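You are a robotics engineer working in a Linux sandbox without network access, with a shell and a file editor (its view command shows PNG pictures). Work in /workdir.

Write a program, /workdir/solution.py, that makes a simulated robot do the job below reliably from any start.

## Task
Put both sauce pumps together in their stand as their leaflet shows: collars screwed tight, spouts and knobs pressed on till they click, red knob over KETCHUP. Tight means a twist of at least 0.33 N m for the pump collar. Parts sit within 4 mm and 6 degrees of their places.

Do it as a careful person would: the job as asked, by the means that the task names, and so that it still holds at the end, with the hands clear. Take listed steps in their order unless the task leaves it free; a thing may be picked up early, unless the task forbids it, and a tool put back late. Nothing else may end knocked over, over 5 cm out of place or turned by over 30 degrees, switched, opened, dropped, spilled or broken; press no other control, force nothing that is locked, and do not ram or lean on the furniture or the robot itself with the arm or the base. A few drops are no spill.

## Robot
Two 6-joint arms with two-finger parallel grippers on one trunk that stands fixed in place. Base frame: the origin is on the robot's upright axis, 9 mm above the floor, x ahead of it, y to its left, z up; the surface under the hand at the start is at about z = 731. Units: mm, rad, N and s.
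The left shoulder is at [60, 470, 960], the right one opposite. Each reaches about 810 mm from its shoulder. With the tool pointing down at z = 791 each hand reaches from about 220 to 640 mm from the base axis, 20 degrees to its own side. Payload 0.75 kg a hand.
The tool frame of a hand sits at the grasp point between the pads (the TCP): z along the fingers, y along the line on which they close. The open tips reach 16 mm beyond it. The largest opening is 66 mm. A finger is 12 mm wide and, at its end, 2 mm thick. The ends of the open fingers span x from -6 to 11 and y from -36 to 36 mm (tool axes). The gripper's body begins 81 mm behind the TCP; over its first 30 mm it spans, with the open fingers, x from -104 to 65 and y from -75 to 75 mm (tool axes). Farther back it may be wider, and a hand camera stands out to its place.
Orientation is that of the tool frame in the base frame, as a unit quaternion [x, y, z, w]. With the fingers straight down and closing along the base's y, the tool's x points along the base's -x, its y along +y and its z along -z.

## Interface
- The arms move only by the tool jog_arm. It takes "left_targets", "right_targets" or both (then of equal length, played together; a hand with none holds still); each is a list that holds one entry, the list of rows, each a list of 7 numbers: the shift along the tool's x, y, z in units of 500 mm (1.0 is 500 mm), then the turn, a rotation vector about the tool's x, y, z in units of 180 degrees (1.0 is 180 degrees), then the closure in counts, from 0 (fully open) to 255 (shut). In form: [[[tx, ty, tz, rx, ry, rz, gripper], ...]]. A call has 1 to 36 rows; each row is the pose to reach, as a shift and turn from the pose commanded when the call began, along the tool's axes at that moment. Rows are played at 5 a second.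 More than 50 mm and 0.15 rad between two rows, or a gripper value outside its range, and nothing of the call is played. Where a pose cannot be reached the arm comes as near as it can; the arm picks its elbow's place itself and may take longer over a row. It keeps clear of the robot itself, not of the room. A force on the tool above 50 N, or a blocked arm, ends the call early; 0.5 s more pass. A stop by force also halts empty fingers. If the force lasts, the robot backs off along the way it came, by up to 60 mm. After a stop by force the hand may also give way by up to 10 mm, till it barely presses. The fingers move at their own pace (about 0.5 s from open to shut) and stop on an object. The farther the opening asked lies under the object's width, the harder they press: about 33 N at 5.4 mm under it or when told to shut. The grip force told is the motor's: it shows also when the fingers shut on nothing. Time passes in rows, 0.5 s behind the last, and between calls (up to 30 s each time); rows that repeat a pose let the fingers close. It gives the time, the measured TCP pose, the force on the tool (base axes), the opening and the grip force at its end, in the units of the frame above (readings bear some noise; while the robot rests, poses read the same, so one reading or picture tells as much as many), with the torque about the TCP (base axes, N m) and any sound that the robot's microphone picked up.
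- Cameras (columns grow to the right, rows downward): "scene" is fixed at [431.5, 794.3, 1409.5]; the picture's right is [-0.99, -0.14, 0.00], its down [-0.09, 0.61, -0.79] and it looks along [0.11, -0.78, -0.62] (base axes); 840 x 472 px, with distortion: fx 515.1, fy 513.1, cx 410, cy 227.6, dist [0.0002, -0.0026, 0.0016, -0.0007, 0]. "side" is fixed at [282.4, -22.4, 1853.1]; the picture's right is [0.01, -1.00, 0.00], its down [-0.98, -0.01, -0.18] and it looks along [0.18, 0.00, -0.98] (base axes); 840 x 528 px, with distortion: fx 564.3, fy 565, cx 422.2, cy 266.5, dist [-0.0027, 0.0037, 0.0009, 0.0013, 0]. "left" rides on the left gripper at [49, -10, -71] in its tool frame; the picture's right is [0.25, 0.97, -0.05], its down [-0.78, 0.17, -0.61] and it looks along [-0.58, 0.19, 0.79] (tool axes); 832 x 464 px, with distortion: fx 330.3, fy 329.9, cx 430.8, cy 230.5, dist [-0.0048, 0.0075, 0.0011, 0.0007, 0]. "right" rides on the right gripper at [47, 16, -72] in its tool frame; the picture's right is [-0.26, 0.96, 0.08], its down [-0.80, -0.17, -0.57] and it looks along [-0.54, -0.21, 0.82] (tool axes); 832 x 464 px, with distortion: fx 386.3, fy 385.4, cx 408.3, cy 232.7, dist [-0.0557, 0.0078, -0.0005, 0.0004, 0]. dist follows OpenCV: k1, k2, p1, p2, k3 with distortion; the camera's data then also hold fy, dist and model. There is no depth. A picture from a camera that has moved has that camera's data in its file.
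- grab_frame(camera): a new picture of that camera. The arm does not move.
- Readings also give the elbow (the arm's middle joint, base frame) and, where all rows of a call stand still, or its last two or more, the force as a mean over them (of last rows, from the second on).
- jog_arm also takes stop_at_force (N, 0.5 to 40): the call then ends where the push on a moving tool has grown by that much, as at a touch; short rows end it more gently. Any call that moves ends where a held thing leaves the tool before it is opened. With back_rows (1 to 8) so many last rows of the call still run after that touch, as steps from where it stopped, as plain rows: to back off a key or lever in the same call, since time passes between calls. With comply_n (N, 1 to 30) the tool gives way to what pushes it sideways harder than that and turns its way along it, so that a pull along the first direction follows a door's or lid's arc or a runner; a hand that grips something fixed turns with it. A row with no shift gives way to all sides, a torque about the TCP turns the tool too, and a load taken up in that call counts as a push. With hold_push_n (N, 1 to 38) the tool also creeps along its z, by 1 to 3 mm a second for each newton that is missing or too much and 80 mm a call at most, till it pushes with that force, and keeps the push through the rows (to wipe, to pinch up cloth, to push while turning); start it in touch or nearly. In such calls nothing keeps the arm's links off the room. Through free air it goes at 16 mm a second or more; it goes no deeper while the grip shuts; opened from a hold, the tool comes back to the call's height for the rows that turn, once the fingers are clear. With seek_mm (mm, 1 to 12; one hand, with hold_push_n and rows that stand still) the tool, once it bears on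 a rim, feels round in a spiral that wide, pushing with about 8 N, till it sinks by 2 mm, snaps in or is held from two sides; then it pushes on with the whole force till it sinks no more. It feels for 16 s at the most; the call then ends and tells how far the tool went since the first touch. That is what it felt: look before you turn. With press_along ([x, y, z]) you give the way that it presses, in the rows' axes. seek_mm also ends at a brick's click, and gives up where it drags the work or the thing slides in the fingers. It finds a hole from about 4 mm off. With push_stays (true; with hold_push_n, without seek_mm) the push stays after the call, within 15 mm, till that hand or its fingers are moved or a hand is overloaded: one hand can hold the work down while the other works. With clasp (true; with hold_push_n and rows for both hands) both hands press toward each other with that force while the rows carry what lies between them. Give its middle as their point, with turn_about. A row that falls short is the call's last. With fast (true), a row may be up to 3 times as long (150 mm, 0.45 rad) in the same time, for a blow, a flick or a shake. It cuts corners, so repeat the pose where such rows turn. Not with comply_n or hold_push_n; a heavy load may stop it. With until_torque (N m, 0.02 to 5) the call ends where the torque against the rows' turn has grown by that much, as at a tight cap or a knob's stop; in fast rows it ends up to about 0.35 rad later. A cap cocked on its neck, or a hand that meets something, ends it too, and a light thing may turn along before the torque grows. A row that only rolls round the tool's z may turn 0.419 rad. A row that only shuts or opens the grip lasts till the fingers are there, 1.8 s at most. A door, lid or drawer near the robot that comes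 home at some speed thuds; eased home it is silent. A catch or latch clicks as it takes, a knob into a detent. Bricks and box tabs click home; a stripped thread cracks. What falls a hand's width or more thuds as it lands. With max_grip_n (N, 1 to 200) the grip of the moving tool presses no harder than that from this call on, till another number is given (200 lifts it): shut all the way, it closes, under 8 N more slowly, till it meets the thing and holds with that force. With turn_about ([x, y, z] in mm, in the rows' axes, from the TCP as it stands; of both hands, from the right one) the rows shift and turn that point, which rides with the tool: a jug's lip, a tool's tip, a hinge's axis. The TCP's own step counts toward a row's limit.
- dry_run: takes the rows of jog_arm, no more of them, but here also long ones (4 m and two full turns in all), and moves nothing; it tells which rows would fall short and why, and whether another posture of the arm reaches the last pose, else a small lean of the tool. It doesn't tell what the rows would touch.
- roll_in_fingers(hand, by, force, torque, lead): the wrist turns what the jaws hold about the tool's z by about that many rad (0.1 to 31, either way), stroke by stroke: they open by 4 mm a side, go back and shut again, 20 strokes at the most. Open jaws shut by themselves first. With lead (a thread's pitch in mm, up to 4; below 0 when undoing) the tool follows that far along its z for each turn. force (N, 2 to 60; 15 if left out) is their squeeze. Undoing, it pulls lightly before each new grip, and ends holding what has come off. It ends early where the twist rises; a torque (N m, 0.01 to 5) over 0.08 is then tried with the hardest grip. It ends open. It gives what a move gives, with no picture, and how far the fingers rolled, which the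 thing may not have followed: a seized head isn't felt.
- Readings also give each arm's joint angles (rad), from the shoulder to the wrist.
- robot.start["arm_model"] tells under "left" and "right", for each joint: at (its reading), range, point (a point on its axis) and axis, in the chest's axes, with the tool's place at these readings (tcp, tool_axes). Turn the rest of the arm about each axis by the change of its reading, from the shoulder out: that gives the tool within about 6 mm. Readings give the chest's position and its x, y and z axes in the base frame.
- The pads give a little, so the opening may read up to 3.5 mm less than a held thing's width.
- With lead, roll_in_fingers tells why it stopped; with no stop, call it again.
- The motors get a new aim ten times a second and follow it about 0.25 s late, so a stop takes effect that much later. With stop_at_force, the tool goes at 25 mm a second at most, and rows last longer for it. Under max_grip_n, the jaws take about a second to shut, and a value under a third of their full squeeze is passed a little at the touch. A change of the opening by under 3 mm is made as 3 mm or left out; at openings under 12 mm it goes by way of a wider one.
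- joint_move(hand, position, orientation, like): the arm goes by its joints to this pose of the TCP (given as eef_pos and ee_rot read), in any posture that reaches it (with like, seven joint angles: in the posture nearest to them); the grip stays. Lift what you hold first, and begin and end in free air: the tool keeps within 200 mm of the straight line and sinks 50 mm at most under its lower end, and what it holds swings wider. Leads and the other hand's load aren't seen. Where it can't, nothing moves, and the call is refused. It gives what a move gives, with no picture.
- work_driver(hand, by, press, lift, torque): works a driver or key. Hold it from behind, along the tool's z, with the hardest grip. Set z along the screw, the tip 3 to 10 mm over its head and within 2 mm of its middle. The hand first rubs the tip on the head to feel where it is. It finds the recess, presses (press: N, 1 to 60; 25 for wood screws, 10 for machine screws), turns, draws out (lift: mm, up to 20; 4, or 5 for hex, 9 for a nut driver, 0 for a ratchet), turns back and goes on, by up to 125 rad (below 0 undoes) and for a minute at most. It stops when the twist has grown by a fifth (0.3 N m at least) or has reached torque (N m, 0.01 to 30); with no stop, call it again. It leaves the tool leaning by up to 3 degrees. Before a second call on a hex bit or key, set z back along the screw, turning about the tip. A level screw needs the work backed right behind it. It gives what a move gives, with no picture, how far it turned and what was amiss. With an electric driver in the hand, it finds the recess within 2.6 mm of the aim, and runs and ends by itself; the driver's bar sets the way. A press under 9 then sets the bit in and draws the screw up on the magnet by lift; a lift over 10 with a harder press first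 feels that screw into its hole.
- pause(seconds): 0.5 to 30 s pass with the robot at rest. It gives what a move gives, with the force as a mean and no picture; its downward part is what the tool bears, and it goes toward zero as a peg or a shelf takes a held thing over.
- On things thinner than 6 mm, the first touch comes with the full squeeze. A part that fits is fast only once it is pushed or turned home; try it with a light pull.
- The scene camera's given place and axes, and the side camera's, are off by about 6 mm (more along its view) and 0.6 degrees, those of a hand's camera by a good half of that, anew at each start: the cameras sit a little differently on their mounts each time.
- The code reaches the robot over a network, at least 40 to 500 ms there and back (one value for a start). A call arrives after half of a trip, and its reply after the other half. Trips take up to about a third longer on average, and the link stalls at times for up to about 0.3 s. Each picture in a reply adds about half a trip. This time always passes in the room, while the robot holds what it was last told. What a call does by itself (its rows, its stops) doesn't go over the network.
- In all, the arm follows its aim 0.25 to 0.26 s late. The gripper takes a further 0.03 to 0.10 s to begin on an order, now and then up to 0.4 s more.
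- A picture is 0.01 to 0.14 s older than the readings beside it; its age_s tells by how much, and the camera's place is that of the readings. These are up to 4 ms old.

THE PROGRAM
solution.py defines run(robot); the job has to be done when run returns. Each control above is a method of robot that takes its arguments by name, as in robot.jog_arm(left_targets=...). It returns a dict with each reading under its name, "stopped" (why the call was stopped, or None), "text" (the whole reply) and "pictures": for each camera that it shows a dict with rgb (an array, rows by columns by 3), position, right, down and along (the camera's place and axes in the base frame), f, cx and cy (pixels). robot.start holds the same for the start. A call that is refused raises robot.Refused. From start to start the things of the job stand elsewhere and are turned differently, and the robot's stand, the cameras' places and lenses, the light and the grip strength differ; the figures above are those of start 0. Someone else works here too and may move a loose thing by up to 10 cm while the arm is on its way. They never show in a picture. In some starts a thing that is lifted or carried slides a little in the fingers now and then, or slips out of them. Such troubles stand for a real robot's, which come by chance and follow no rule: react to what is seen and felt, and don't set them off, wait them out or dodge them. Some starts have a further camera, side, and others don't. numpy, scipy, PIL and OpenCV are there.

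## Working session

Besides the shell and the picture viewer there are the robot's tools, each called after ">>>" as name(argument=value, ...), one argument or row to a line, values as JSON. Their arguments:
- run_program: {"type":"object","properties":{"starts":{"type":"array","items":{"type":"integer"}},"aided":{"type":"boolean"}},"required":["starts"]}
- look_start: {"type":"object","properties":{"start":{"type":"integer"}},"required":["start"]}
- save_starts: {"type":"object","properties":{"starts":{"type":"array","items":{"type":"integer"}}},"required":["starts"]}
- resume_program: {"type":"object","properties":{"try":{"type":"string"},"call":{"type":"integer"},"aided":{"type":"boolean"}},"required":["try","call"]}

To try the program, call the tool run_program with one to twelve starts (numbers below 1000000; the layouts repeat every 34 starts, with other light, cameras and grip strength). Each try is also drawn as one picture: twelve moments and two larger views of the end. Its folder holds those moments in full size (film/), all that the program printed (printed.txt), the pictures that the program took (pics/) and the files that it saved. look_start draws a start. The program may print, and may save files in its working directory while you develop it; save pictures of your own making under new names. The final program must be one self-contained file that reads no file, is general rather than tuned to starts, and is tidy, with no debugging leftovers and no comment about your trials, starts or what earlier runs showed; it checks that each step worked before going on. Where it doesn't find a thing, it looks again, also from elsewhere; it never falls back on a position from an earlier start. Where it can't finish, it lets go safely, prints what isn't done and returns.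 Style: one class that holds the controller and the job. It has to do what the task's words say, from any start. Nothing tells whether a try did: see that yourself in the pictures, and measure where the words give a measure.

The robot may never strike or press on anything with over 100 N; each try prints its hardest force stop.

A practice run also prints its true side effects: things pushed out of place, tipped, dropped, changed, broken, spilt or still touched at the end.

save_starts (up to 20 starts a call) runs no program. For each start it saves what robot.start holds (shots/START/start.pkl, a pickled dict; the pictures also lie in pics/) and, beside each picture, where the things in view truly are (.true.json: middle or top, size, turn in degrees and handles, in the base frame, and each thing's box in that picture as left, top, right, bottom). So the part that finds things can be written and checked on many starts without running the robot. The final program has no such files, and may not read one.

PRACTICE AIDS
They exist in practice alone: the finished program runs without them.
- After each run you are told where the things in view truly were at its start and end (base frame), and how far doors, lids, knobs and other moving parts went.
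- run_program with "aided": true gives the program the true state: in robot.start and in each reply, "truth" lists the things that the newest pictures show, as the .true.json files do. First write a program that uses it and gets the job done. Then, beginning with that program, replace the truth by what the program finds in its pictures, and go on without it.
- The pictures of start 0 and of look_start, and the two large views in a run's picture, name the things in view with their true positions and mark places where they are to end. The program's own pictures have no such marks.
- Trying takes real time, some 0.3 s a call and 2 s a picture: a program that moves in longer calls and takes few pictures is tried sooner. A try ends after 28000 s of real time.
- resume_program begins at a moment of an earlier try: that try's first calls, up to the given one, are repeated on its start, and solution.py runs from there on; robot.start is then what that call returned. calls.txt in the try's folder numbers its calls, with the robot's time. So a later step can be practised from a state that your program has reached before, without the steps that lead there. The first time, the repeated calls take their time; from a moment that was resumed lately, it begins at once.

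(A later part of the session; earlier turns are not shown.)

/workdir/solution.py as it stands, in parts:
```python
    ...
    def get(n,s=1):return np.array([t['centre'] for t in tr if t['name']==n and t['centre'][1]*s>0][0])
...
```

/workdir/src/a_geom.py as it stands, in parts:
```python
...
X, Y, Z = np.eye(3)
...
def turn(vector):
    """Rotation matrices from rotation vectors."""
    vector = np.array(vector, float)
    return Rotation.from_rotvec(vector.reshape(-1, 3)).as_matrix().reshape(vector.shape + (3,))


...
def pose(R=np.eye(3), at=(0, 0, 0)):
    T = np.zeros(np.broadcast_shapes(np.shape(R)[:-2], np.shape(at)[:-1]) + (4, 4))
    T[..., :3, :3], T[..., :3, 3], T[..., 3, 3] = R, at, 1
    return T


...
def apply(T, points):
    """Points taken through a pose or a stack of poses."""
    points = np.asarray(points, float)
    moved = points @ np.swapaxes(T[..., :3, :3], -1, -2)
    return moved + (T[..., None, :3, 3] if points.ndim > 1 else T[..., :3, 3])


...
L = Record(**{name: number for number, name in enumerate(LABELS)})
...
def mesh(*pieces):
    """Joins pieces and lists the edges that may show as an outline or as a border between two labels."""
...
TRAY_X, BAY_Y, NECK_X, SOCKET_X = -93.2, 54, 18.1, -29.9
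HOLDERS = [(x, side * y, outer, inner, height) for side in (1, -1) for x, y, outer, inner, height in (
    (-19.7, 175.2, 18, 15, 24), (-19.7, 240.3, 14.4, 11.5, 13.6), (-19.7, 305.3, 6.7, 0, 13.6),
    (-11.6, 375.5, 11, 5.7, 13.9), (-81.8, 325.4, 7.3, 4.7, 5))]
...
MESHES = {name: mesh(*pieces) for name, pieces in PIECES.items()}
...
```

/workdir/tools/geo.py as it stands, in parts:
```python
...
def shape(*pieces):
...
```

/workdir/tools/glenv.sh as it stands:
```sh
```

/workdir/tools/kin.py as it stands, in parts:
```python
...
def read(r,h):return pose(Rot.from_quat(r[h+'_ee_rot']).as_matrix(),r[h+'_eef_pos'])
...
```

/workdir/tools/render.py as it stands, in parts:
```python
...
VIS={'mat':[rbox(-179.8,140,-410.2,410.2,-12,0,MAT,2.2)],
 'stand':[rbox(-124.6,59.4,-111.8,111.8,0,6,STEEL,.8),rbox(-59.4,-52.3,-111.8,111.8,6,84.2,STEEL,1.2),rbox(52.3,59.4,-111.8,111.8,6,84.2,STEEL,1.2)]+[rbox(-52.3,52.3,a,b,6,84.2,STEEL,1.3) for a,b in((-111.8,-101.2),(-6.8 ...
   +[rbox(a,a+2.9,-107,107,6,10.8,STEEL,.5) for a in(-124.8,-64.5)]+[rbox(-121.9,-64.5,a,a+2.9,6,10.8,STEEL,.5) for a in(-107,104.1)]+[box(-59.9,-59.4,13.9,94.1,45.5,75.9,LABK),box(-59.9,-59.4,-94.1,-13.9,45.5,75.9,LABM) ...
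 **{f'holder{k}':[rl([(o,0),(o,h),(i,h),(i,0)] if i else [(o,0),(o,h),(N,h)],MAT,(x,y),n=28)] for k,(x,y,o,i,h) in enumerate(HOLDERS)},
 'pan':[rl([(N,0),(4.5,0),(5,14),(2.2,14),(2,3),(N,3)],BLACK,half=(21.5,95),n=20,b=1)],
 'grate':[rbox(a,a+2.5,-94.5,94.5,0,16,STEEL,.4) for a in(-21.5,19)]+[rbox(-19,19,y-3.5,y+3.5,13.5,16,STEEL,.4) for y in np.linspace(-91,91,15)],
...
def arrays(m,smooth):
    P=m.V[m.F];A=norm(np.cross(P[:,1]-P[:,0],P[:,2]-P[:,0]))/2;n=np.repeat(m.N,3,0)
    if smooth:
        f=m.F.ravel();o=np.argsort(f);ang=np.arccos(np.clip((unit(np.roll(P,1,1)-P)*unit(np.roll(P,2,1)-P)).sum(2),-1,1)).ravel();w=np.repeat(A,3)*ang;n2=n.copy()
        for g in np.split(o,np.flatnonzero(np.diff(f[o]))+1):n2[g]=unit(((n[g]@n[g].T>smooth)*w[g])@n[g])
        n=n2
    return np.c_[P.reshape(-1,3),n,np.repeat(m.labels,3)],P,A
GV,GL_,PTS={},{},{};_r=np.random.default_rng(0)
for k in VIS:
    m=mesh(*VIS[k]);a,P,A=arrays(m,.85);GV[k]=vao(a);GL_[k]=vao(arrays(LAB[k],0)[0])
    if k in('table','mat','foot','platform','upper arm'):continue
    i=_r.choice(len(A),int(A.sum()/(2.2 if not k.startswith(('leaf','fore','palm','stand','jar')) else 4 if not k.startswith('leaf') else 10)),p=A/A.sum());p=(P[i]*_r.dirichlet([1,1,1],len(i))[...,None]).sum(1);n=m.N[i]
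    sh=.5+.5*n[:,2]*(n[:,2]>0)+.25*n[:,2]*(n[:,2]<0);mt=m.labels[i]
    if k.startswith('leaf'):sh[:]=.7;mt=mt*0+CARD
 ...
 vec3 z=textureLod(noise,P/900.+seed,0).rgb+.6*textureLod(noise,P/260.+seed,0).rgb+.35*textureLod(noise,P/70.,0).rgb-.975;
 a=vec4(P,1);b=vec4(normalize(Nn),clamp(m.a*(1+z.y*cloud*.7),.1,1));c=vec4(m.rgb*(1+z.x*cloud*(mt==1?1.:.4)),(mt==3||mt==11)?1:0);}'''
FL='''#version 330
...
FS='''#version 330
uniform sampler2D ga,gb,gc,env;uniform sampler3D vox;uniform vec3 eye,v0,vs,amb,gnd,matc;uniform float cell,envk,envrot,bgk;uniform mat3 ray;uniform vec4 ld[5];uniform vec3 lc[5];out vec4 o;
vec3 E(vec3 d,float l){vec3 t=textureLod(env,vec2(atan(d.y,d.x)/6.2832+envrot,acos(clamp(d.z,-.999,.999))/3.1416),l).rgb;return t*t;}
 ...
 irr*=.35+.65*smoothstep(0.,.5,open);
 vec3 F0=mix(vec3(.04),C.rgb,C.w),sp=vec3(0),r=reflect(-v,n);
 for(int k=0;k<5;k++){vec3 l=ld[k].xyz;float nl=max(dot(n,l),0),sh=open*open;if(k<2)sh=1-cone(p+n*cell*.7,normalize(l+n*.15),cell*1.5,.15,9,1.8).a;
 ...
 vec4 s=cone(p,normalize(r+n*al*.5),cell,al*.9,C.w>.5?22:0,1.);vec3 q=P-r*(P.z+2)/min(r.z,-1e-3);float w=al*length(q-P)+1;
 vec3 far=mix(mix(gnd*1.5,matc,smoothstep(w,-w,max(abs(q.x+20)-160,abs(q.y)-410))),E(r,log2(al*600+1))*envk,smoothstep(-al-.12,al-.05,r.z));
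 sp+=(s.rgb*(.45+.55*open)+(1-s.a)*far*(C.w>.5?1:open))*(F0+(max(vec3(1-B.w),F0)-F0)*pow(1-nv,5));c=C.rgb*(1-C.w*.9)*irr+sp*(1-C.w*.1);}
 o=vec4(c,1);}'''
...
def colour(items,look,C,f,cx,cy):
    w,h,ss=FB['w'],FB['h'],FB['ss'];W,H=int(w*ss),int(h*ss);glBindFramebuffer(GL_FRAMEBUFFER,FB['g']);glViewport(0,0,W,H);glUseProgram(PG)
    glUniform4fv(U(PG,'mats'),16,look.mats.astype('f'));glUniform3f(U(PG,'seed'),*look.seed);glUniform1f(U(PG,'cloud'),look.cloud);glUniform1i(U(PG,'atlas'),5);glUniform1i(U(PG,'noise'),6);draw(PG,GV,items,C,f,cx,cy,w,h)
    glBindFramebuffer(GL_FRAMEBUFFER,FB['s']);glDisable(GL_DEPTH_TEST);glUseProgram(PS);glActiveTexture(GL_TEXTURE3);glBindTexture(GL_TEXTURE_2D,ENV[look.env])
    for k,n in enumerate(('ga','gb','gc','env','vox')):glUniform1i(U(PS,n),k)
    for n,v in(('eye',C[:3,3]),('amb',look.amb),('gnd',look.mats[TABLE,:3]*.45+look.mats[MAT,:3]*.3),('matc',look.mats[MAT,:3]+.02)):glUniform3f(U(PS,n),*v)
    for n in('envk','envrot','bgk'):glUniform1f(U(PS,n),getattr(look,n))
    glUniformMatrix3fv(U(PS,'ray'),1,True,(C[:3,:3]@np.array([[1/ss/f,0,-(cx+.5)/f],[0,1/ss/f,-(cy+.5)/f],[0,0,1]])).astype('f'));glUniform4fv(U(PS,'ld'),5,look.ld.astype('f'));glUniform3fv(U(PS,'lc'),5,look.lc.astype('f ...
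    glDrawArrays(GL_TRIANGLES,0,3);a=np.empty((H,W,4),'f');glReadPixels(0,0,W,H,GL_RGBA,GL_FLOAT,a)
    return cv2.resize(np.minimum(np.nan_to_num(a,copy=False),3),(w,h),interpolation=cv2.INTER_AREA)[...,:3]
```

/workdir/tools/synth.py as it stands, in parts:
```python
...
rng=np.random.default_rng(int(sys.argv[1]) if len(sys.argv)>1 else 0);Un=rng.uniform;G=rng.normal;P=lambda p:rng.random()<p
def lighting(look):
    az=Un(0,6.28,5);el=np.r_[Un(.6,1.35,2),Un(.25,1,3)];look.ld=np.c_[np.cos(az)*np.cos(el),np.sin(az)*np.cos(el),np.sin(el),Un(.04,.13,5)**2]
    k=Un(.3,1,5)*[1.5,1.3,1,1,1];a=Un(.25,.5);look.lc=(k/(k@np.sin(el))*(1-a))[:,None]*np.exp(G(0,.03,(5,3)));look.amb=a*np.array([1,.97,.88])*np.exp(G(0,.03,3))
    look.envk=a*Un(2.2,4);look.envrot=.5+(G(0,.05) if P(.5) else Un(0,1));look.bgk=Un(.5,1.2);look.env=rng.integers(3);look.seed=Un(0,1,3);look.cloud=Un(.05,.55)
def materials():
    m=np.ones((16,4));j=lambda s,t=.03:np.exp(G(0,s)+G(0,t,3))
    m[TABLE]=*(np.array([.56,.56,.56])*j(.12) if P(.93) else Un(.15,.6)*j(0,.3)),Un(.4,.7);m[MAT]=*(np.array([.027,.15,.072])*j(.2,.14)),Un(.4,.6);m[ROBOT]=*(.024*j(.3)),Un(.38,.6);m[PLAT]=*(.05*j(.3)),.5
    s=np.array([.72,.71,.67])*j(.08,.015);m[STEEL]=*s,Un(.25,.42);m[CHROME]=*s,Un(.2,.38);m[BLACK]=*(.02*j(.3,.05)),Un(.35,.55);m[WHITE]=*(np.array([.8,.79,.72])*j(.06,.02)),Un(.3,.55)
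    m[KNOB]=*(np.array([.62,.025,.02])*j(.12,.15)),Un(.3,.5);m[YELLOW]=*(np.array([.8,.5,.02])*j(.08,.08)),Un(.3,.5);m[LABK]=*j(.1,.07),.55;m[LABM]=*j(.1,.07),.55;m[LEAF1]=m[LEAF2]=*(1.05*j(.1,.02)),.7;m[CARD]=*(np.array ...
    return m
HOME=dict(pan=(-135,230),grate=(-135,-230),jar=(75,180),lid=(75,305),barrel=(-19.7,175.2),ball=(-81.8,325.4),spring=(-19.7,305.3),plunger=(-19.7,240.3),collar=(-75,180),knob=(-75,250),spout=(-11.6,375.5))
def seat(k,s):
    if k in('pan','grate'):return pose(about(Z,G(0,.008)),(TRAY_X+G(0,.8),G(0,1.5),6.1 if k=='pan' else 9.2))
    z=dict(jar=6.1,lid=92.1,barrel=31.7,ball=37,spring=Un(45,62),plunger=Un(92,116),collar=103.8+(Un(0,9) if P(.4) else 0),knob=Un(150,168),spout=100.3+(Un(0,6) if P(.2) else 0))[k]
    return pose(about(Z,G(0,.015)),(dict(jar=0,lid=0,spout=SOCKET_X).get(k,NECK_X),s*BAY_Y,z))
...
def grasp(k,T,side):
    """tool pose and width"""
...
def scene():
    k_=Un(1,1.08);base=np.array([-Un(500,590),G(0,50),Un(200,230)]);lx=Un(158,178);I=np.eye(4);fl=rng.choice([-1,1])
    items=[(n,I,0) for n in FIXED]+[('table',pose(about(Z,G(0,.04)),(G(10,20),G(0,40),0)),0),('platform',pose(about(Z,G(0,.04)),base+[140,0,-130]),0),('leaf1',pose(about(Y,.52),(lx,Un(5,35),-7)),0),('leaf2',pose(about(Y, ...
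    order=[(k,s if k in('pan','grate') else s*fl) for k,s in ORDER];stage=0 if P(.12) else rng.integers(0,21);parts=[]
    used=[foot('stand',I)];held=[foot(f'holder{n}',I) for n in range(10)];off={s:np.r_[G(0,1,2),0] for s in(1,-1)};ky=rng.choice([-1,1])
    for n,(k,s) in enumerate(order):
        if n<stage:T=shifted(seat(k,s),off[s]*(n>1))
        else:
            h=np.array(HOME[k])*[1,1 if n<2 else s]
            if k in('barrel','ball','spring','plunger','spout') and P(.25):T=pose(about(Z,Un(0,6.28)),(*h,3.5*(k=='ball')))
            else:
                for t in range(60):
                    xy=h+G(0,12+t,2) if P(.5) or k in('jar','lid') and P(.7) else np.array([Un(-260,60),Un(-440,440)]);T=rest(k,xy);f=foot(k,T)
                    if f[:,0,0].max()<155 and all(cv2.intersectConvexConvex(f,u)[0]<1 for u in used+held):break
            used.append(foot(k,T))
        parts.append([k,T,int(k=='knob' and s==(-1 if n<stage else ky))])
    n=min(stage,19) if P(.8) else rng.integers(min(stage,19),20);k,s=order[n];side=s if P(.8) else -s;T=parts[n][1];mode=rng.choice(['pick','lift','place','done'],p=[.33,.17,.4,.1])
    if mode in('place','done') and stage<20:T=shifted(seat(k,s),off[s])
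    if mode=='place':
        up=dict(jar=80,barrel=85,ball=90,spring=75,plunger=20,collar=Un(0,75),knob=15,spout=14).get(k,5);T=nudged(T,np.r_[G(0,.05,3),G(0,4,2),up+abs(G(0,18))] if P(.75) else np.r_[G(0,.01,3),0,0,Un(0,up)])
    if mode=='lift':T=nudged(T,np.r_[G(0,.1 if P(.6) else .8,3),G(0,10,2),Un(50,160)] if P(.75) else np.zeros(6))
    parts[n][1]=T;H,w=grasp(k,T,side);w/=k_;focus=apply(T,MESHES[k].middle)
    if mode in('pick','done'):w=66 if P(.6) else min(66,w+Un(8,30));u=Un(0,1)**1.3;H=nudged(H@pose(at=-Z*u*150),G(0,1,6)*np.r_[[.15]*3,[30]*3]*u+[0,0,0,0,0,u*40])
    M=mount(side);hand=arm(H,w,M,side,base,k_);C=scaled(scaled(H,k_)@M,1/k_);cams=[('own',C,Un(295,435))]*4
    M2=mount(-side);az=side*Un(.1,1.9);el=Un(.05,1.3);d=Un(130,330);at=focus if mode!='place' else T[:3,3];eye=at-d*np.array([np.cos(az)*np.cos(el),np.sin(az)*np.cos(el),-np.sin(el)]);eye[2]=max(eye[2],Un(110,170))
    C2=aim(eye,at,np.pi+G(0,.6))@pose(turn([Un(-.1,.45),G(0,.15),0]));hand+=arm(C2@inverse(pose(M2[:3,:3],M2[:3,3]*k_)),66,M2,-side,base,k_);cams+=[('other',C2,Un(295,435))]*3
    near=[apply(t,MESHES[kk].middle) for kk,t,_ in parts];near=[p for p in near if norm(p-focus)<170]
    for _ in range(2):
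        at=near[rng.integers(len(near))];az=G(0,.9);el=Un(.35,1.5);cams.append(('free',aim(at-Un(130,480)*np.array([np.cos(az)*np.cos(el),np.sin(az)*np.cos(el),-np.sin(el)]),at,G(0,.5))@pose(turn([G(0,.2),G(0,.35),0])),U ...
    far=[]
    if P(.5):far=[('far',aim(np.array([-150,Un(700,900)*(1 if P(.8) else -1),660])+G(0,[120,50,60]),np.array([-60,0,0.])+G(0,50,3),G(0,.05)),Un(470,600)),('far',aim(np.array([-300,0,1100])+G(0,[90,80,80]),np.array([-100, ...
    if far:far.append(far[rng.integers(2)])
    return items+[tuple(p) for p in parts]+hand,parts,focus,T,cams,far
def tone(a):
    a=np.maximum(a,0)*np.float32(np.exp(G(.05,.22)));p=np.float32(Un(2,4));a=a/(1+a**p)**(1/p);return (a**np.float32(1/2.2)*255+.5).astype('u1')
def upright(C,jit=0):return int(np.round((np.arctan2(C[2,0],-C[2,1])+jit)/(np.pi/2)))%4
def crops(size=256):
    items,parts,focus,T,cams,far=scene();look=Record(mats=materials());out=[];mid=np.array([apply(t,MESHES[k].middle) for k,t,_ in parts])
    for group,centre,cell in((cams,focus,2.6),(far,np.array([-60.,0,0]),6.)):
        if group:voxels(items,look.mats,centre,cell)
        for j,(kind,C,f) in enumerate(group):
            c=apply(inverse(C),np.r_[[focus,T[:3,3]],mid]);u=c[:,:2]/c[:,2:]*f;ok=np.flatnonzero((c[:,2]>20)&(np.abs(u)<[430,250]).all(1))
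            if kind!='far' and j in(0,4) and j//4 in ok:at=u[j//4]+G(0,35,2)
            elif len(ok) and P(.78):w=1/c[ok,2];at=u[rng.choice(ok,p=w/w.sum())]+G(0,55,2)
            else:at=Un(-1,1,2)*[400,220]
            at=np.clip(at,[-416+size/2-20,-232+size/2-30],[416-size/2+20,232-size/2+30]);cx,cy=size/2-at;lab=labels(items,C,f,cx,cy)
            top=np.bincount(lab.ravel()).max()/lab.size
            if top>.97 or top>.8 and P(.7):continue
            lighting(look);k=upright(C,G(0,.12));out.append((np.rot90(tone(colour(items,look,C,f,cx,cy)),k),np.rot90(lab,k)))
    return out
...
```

View /workdir/v/a.png

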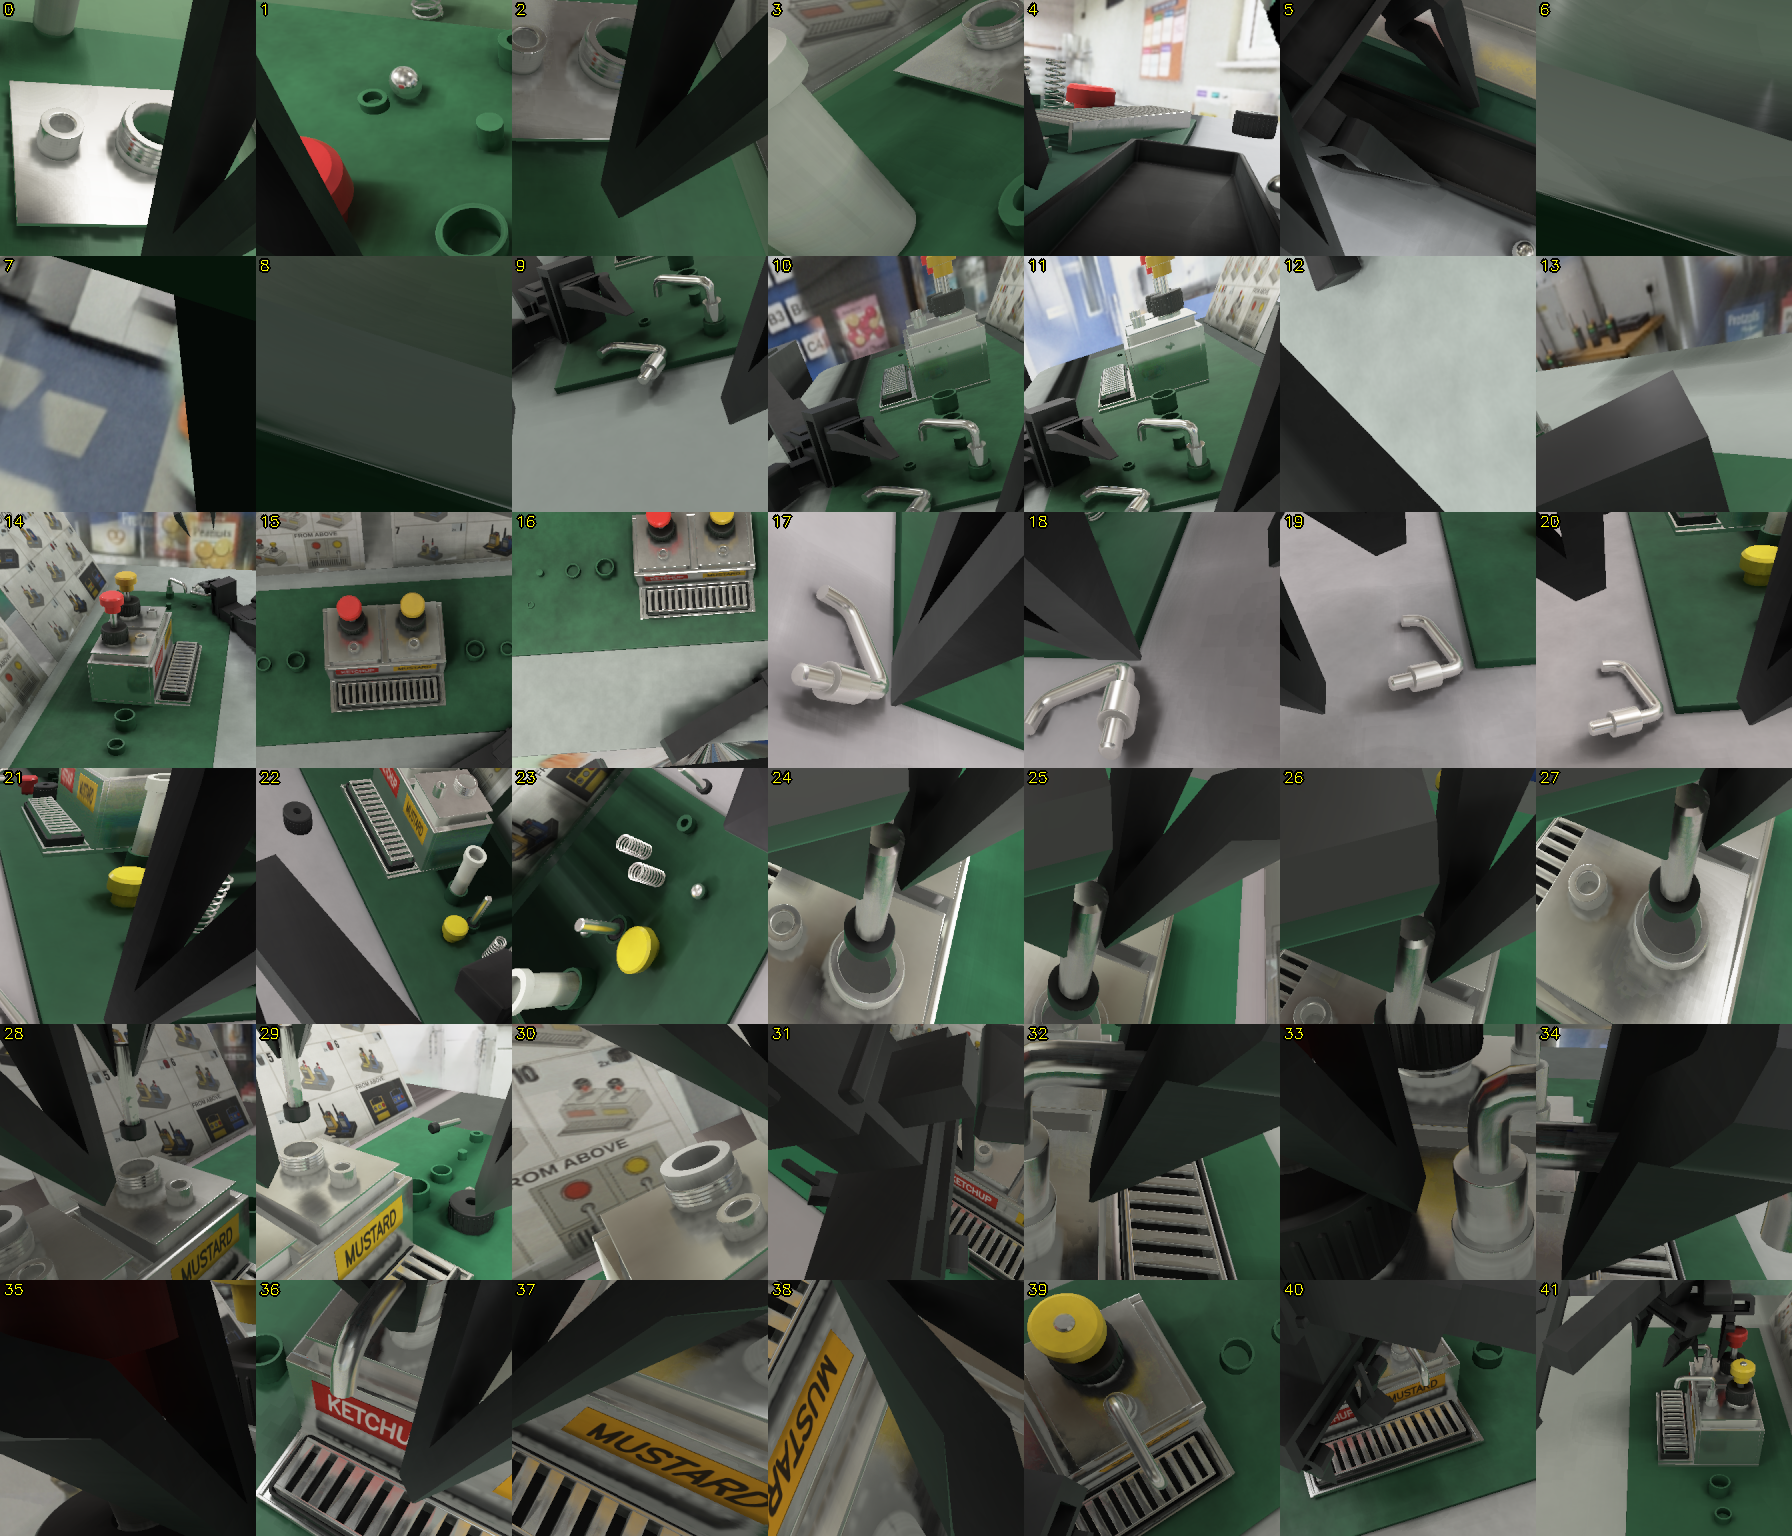

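```bash
cd /workdir && python - <<'EOF'
s=open('tools/render.py').read()
s=s.replace("m=mesh(*VIS[k]);a,P,A=arrays(m,.85);GV","""m=mesh(*VIS[k]);a,P,A=arrays(m,.85)
    for x,y,r,top,deep in {'lid':[(NECK_X,0,14.8,24.6,22),(SOCKET_X,0,6.2,22.5,12)],'barrel':[(0,0,12.3,95,40)],'collar':[(0,0,7.1,26.5,3)],'knob':[(0,0,6.6,0,-12)],**{f'holder{j}':[(x,y,i+.3,h,10)] for j,(x,y,o,i,h) in enumerate(HOLDERS)}}.get(k,[]):
        ins=(np.hypot(a[:,0]-x,a[:,1]-y)<r)&((a[:,2]<20)|(k!='knob'));a[ins,3:6]*=np.exp((a[ins,2:3]-top)/deep)
    GV""")
s=s.replace("a=vec4(P,1);","a=vec4(P,1+.99*pow(min(length(Nn),1.),.3+seed.x*2.2));").replace("c=C.rgb*(1-C.w*.9)*irr+sp*(1-C.w*.1);}","c=(C.rgb*(1-C.w*.9)*irr+sp*(1-C.w*.1))*(A.w-1);}")
s=s.replace("uniform float cell,","uniform float gloss,cell,").replace("mix(vec3(.04),C.rgb,C.w)","mix(vec3(gloss),C.rgb,C.w)").replace("in('envk',","in('gloss','envk',")
open('tools/render.py','w').write(s)
s=open('tools/synth.py').read()
s=s.replace("look.cloud=Un(.05,.55)","look.cloud=Un(.05,.7);look.gloss=Un(.04,.085)").replace("np.array([.027,.15,.072])*j(.2,.14)","np.array([.033,.17,.088])*j(.2,.13)").replace(".024*j(.3)",".03*j(.3)")
s=s.replace("plunger=Un(92,116)","plunger=PZ[s]").replace("knob=Un(150,168)","knob=PZ[s]+Un(50,60)").replace("def seat(k,s):","PZ={}\ndef seat(k,s):").replace("    k_=Un(1,1.08);","    PZ[1]=Un(88,114);PZ[-1]=PZ[1]+G(0,2);k_=Un(1,1.08);")
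s=s.replace("    parts[n][1]=T;H,w=grasp(k,T,side);w/=k_;","""    parts[n][1]=T
    for t in range(12):
        H,w=grasp(k,T,side)
        if apply(H,MESHES['palm'].V)[:,2].min()>5:break
    w/=k_;""")
s=s.replace("a=np.maximum(a,0)*np.float32(np.exp(G(.05,.22)))","a=np.maximum(a,0)*np.float32(np.exp(G(.3,.25))*np.clip(.2/(a[::8,::8].mean()+.01),.5,2.5)**Un(0,.6))")
s=s.replace("if top>.97 or top>.8 and P(.7):continue","if top>.97 or top>.8 and P(.7) or (lab==L.robot).mean()>Un(.5,.95):continue")
s=s.replace("n=min(stage,19) if P(.8) else rng.integers(min(stage,19),20);","n=min(stage,19) if P(.8) else rng.integers(min(stage,19),20);").replace("    if mode in('place','done') and stage<20","    if n>stage:mode='pick'\n    if mode in('place','done') and stage<20")
open('tools/synth.py','w').write(s)
EOF
. tools/glenv.sh; export LP_NUM_THREADS=0 OPENBLAS_NUM_THREADS=1; time python tools/synth.py 2
```

```text
0.12073743343353271
real	0m8.442s
user	0m8.268s
sys	0m0.172s
```

View /workdir/v/a.png

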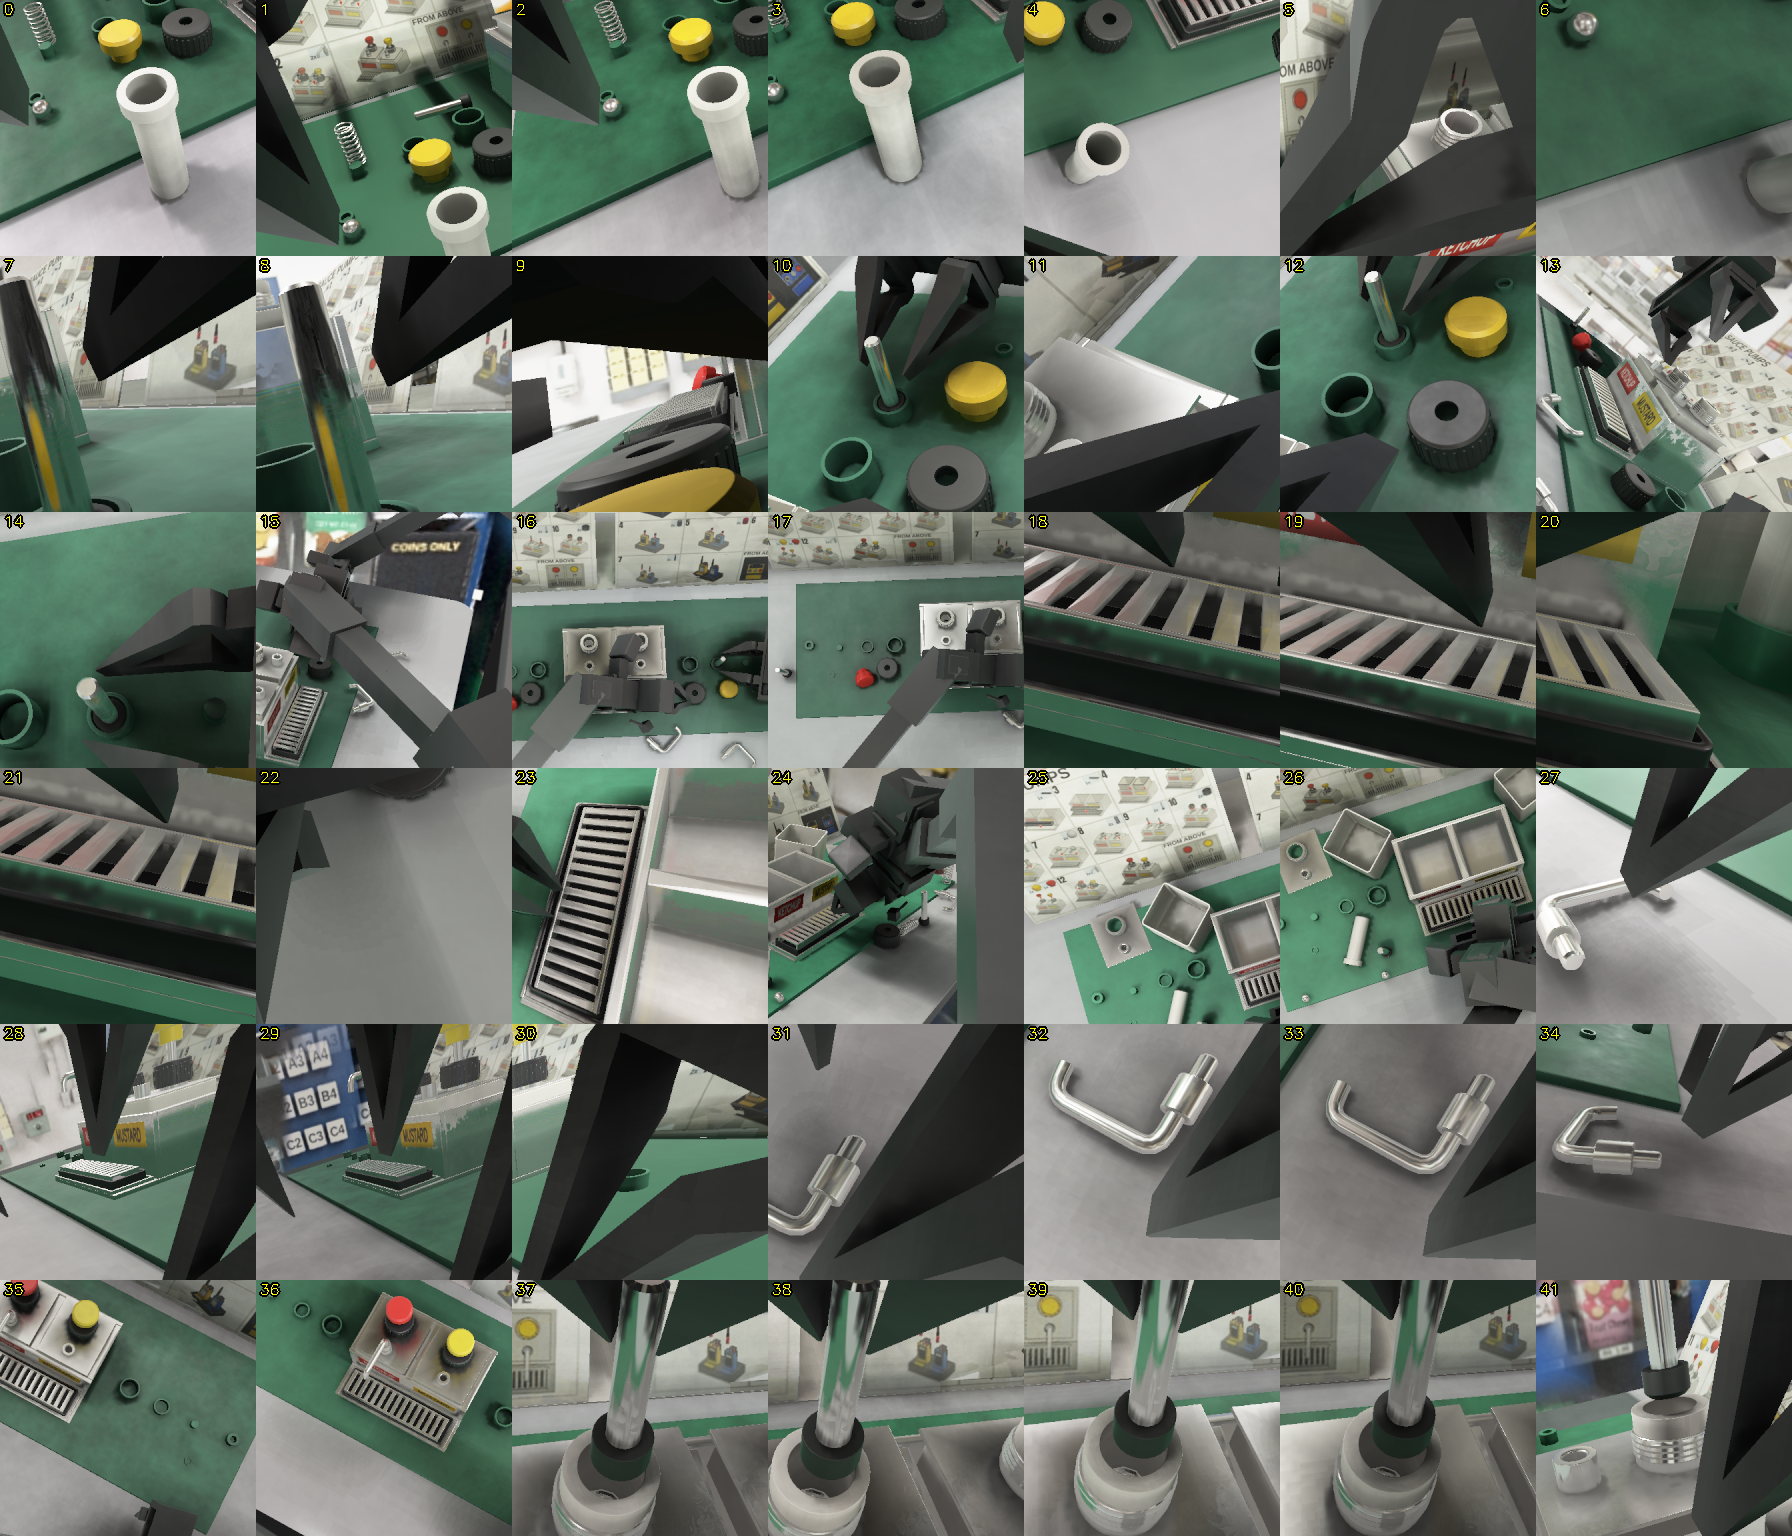

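```bash
cd /workdir && python - <<'EOF'
s=open('tools/render.py').read()
s=s.replace("smoothstep(w,-w,max(abs(q.x+20)-160,abs(q.y)-410)))","(.7+.3*C.w)*smoothstep(w,-w,max(abs(q.x+20)-160,abs(q.y)-410)))").replace("far*(C.w>.5?1:open)","far*(C.w>.5?1:open*open)")
open('tools/render.py','w').write(s)
s=open('tools/synth.py').read()
s=s.replace("cams=[('own',C,Un(295,435))]*4","cams=[('own',C@pose(turn(G(0,.06,3)),np.r_[G(0,4,2),Un(0,4)]*(j>0)),Un(295,435)) for j in range(3)]").replace("cams+=[('other',C2,Un(295,435))]*3","cams+=[('other',C2@pose(turn(G(0,.1,3)),np.r_[G(0,4,2),Un(0,4)]),Un(295,435)) for j in range(2)]")
s=s.replace("j in(0,4) and j//4 in ok:at=u[j//4]","j in(0,3) and j//3 in ok:at=u[j//3]").replace("if P(.5):far=","if P(.4):far=")
open('tools/synth.py','w').write(s)
EOF
. tools/glenv.sh; export LP_NUM_THREADS=0 OPENBLAS_NUM_THREADS=1; for k in 11 12; do setsid nohup nice python tools/synth.py $k 18 > /tmp/syn$k.log 2>&1 & done; sleep 1
python - <<'EOF'
import numpy as np,time
from scipy.linalg.blas import sgemm
import scipy;print(scipy.show_config(mode='dicts')['Build Dependencies']['blas'])
for C,N in((16,98*98),(24,98*98),(32,98*98),(32,50*50),(48,50*50),(64,26*26),(96,14*14),(96,14*14*8)):
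    X=np.random.rand(N+300,C).astype('f');W=np.random.rand(9,C,C).astype('f');Y=np.zeros((N,C),'f')
    t=time.process_time()
    for r in range(100):
        for k in range(9):sgemm(1.,W[k].T,X[k*30:k*30+N].T,1.,Y.T,overwrite_c=1)
    a=time.process_time()-t;t=time.process_time()
    for r in range(100):
        for k in range(9):X[k*30:k*30+N].T@Y
    b=time.process_time()-t;t=time.process_time();B=min(N,990000//(C*C))
    for r in range(100):
      for o in range(0,N,B):
        y=Y[o:o+B].T;n=y.shape[1]
        for k in range(9):sgemm(1.,W[k].T,X[o+k*30:o+k*30+n].T,1.,y,overwrite_c=1)
    c=time.process_time()-t;t=time.process_time()
    for r in range(100):
      for o in range(0,N,B):
        y=Y[o:o+B];n=len(y)
        for k in range(9):X[o+k*30:o+k*30+n].T@y
    d=time.process_time()-t
    print(C,N,[round(1800*N*C*C/x/1e9) for x in(a,b,c,d)])
EOF
```

```text
16 9604 [116, 52, 121, 160]
24 9604 [123, 66, 103, 118]
32 9604 [179, 81, 199, 206]
32 2500 [182, 81, 187, 193]
48 2500 [189, 114, 181, 155]
64 676 [180, 122, 202, 195]
96 196 [184, 148, 200, 201]
96 1568 [210, 151, 197, 189]
```

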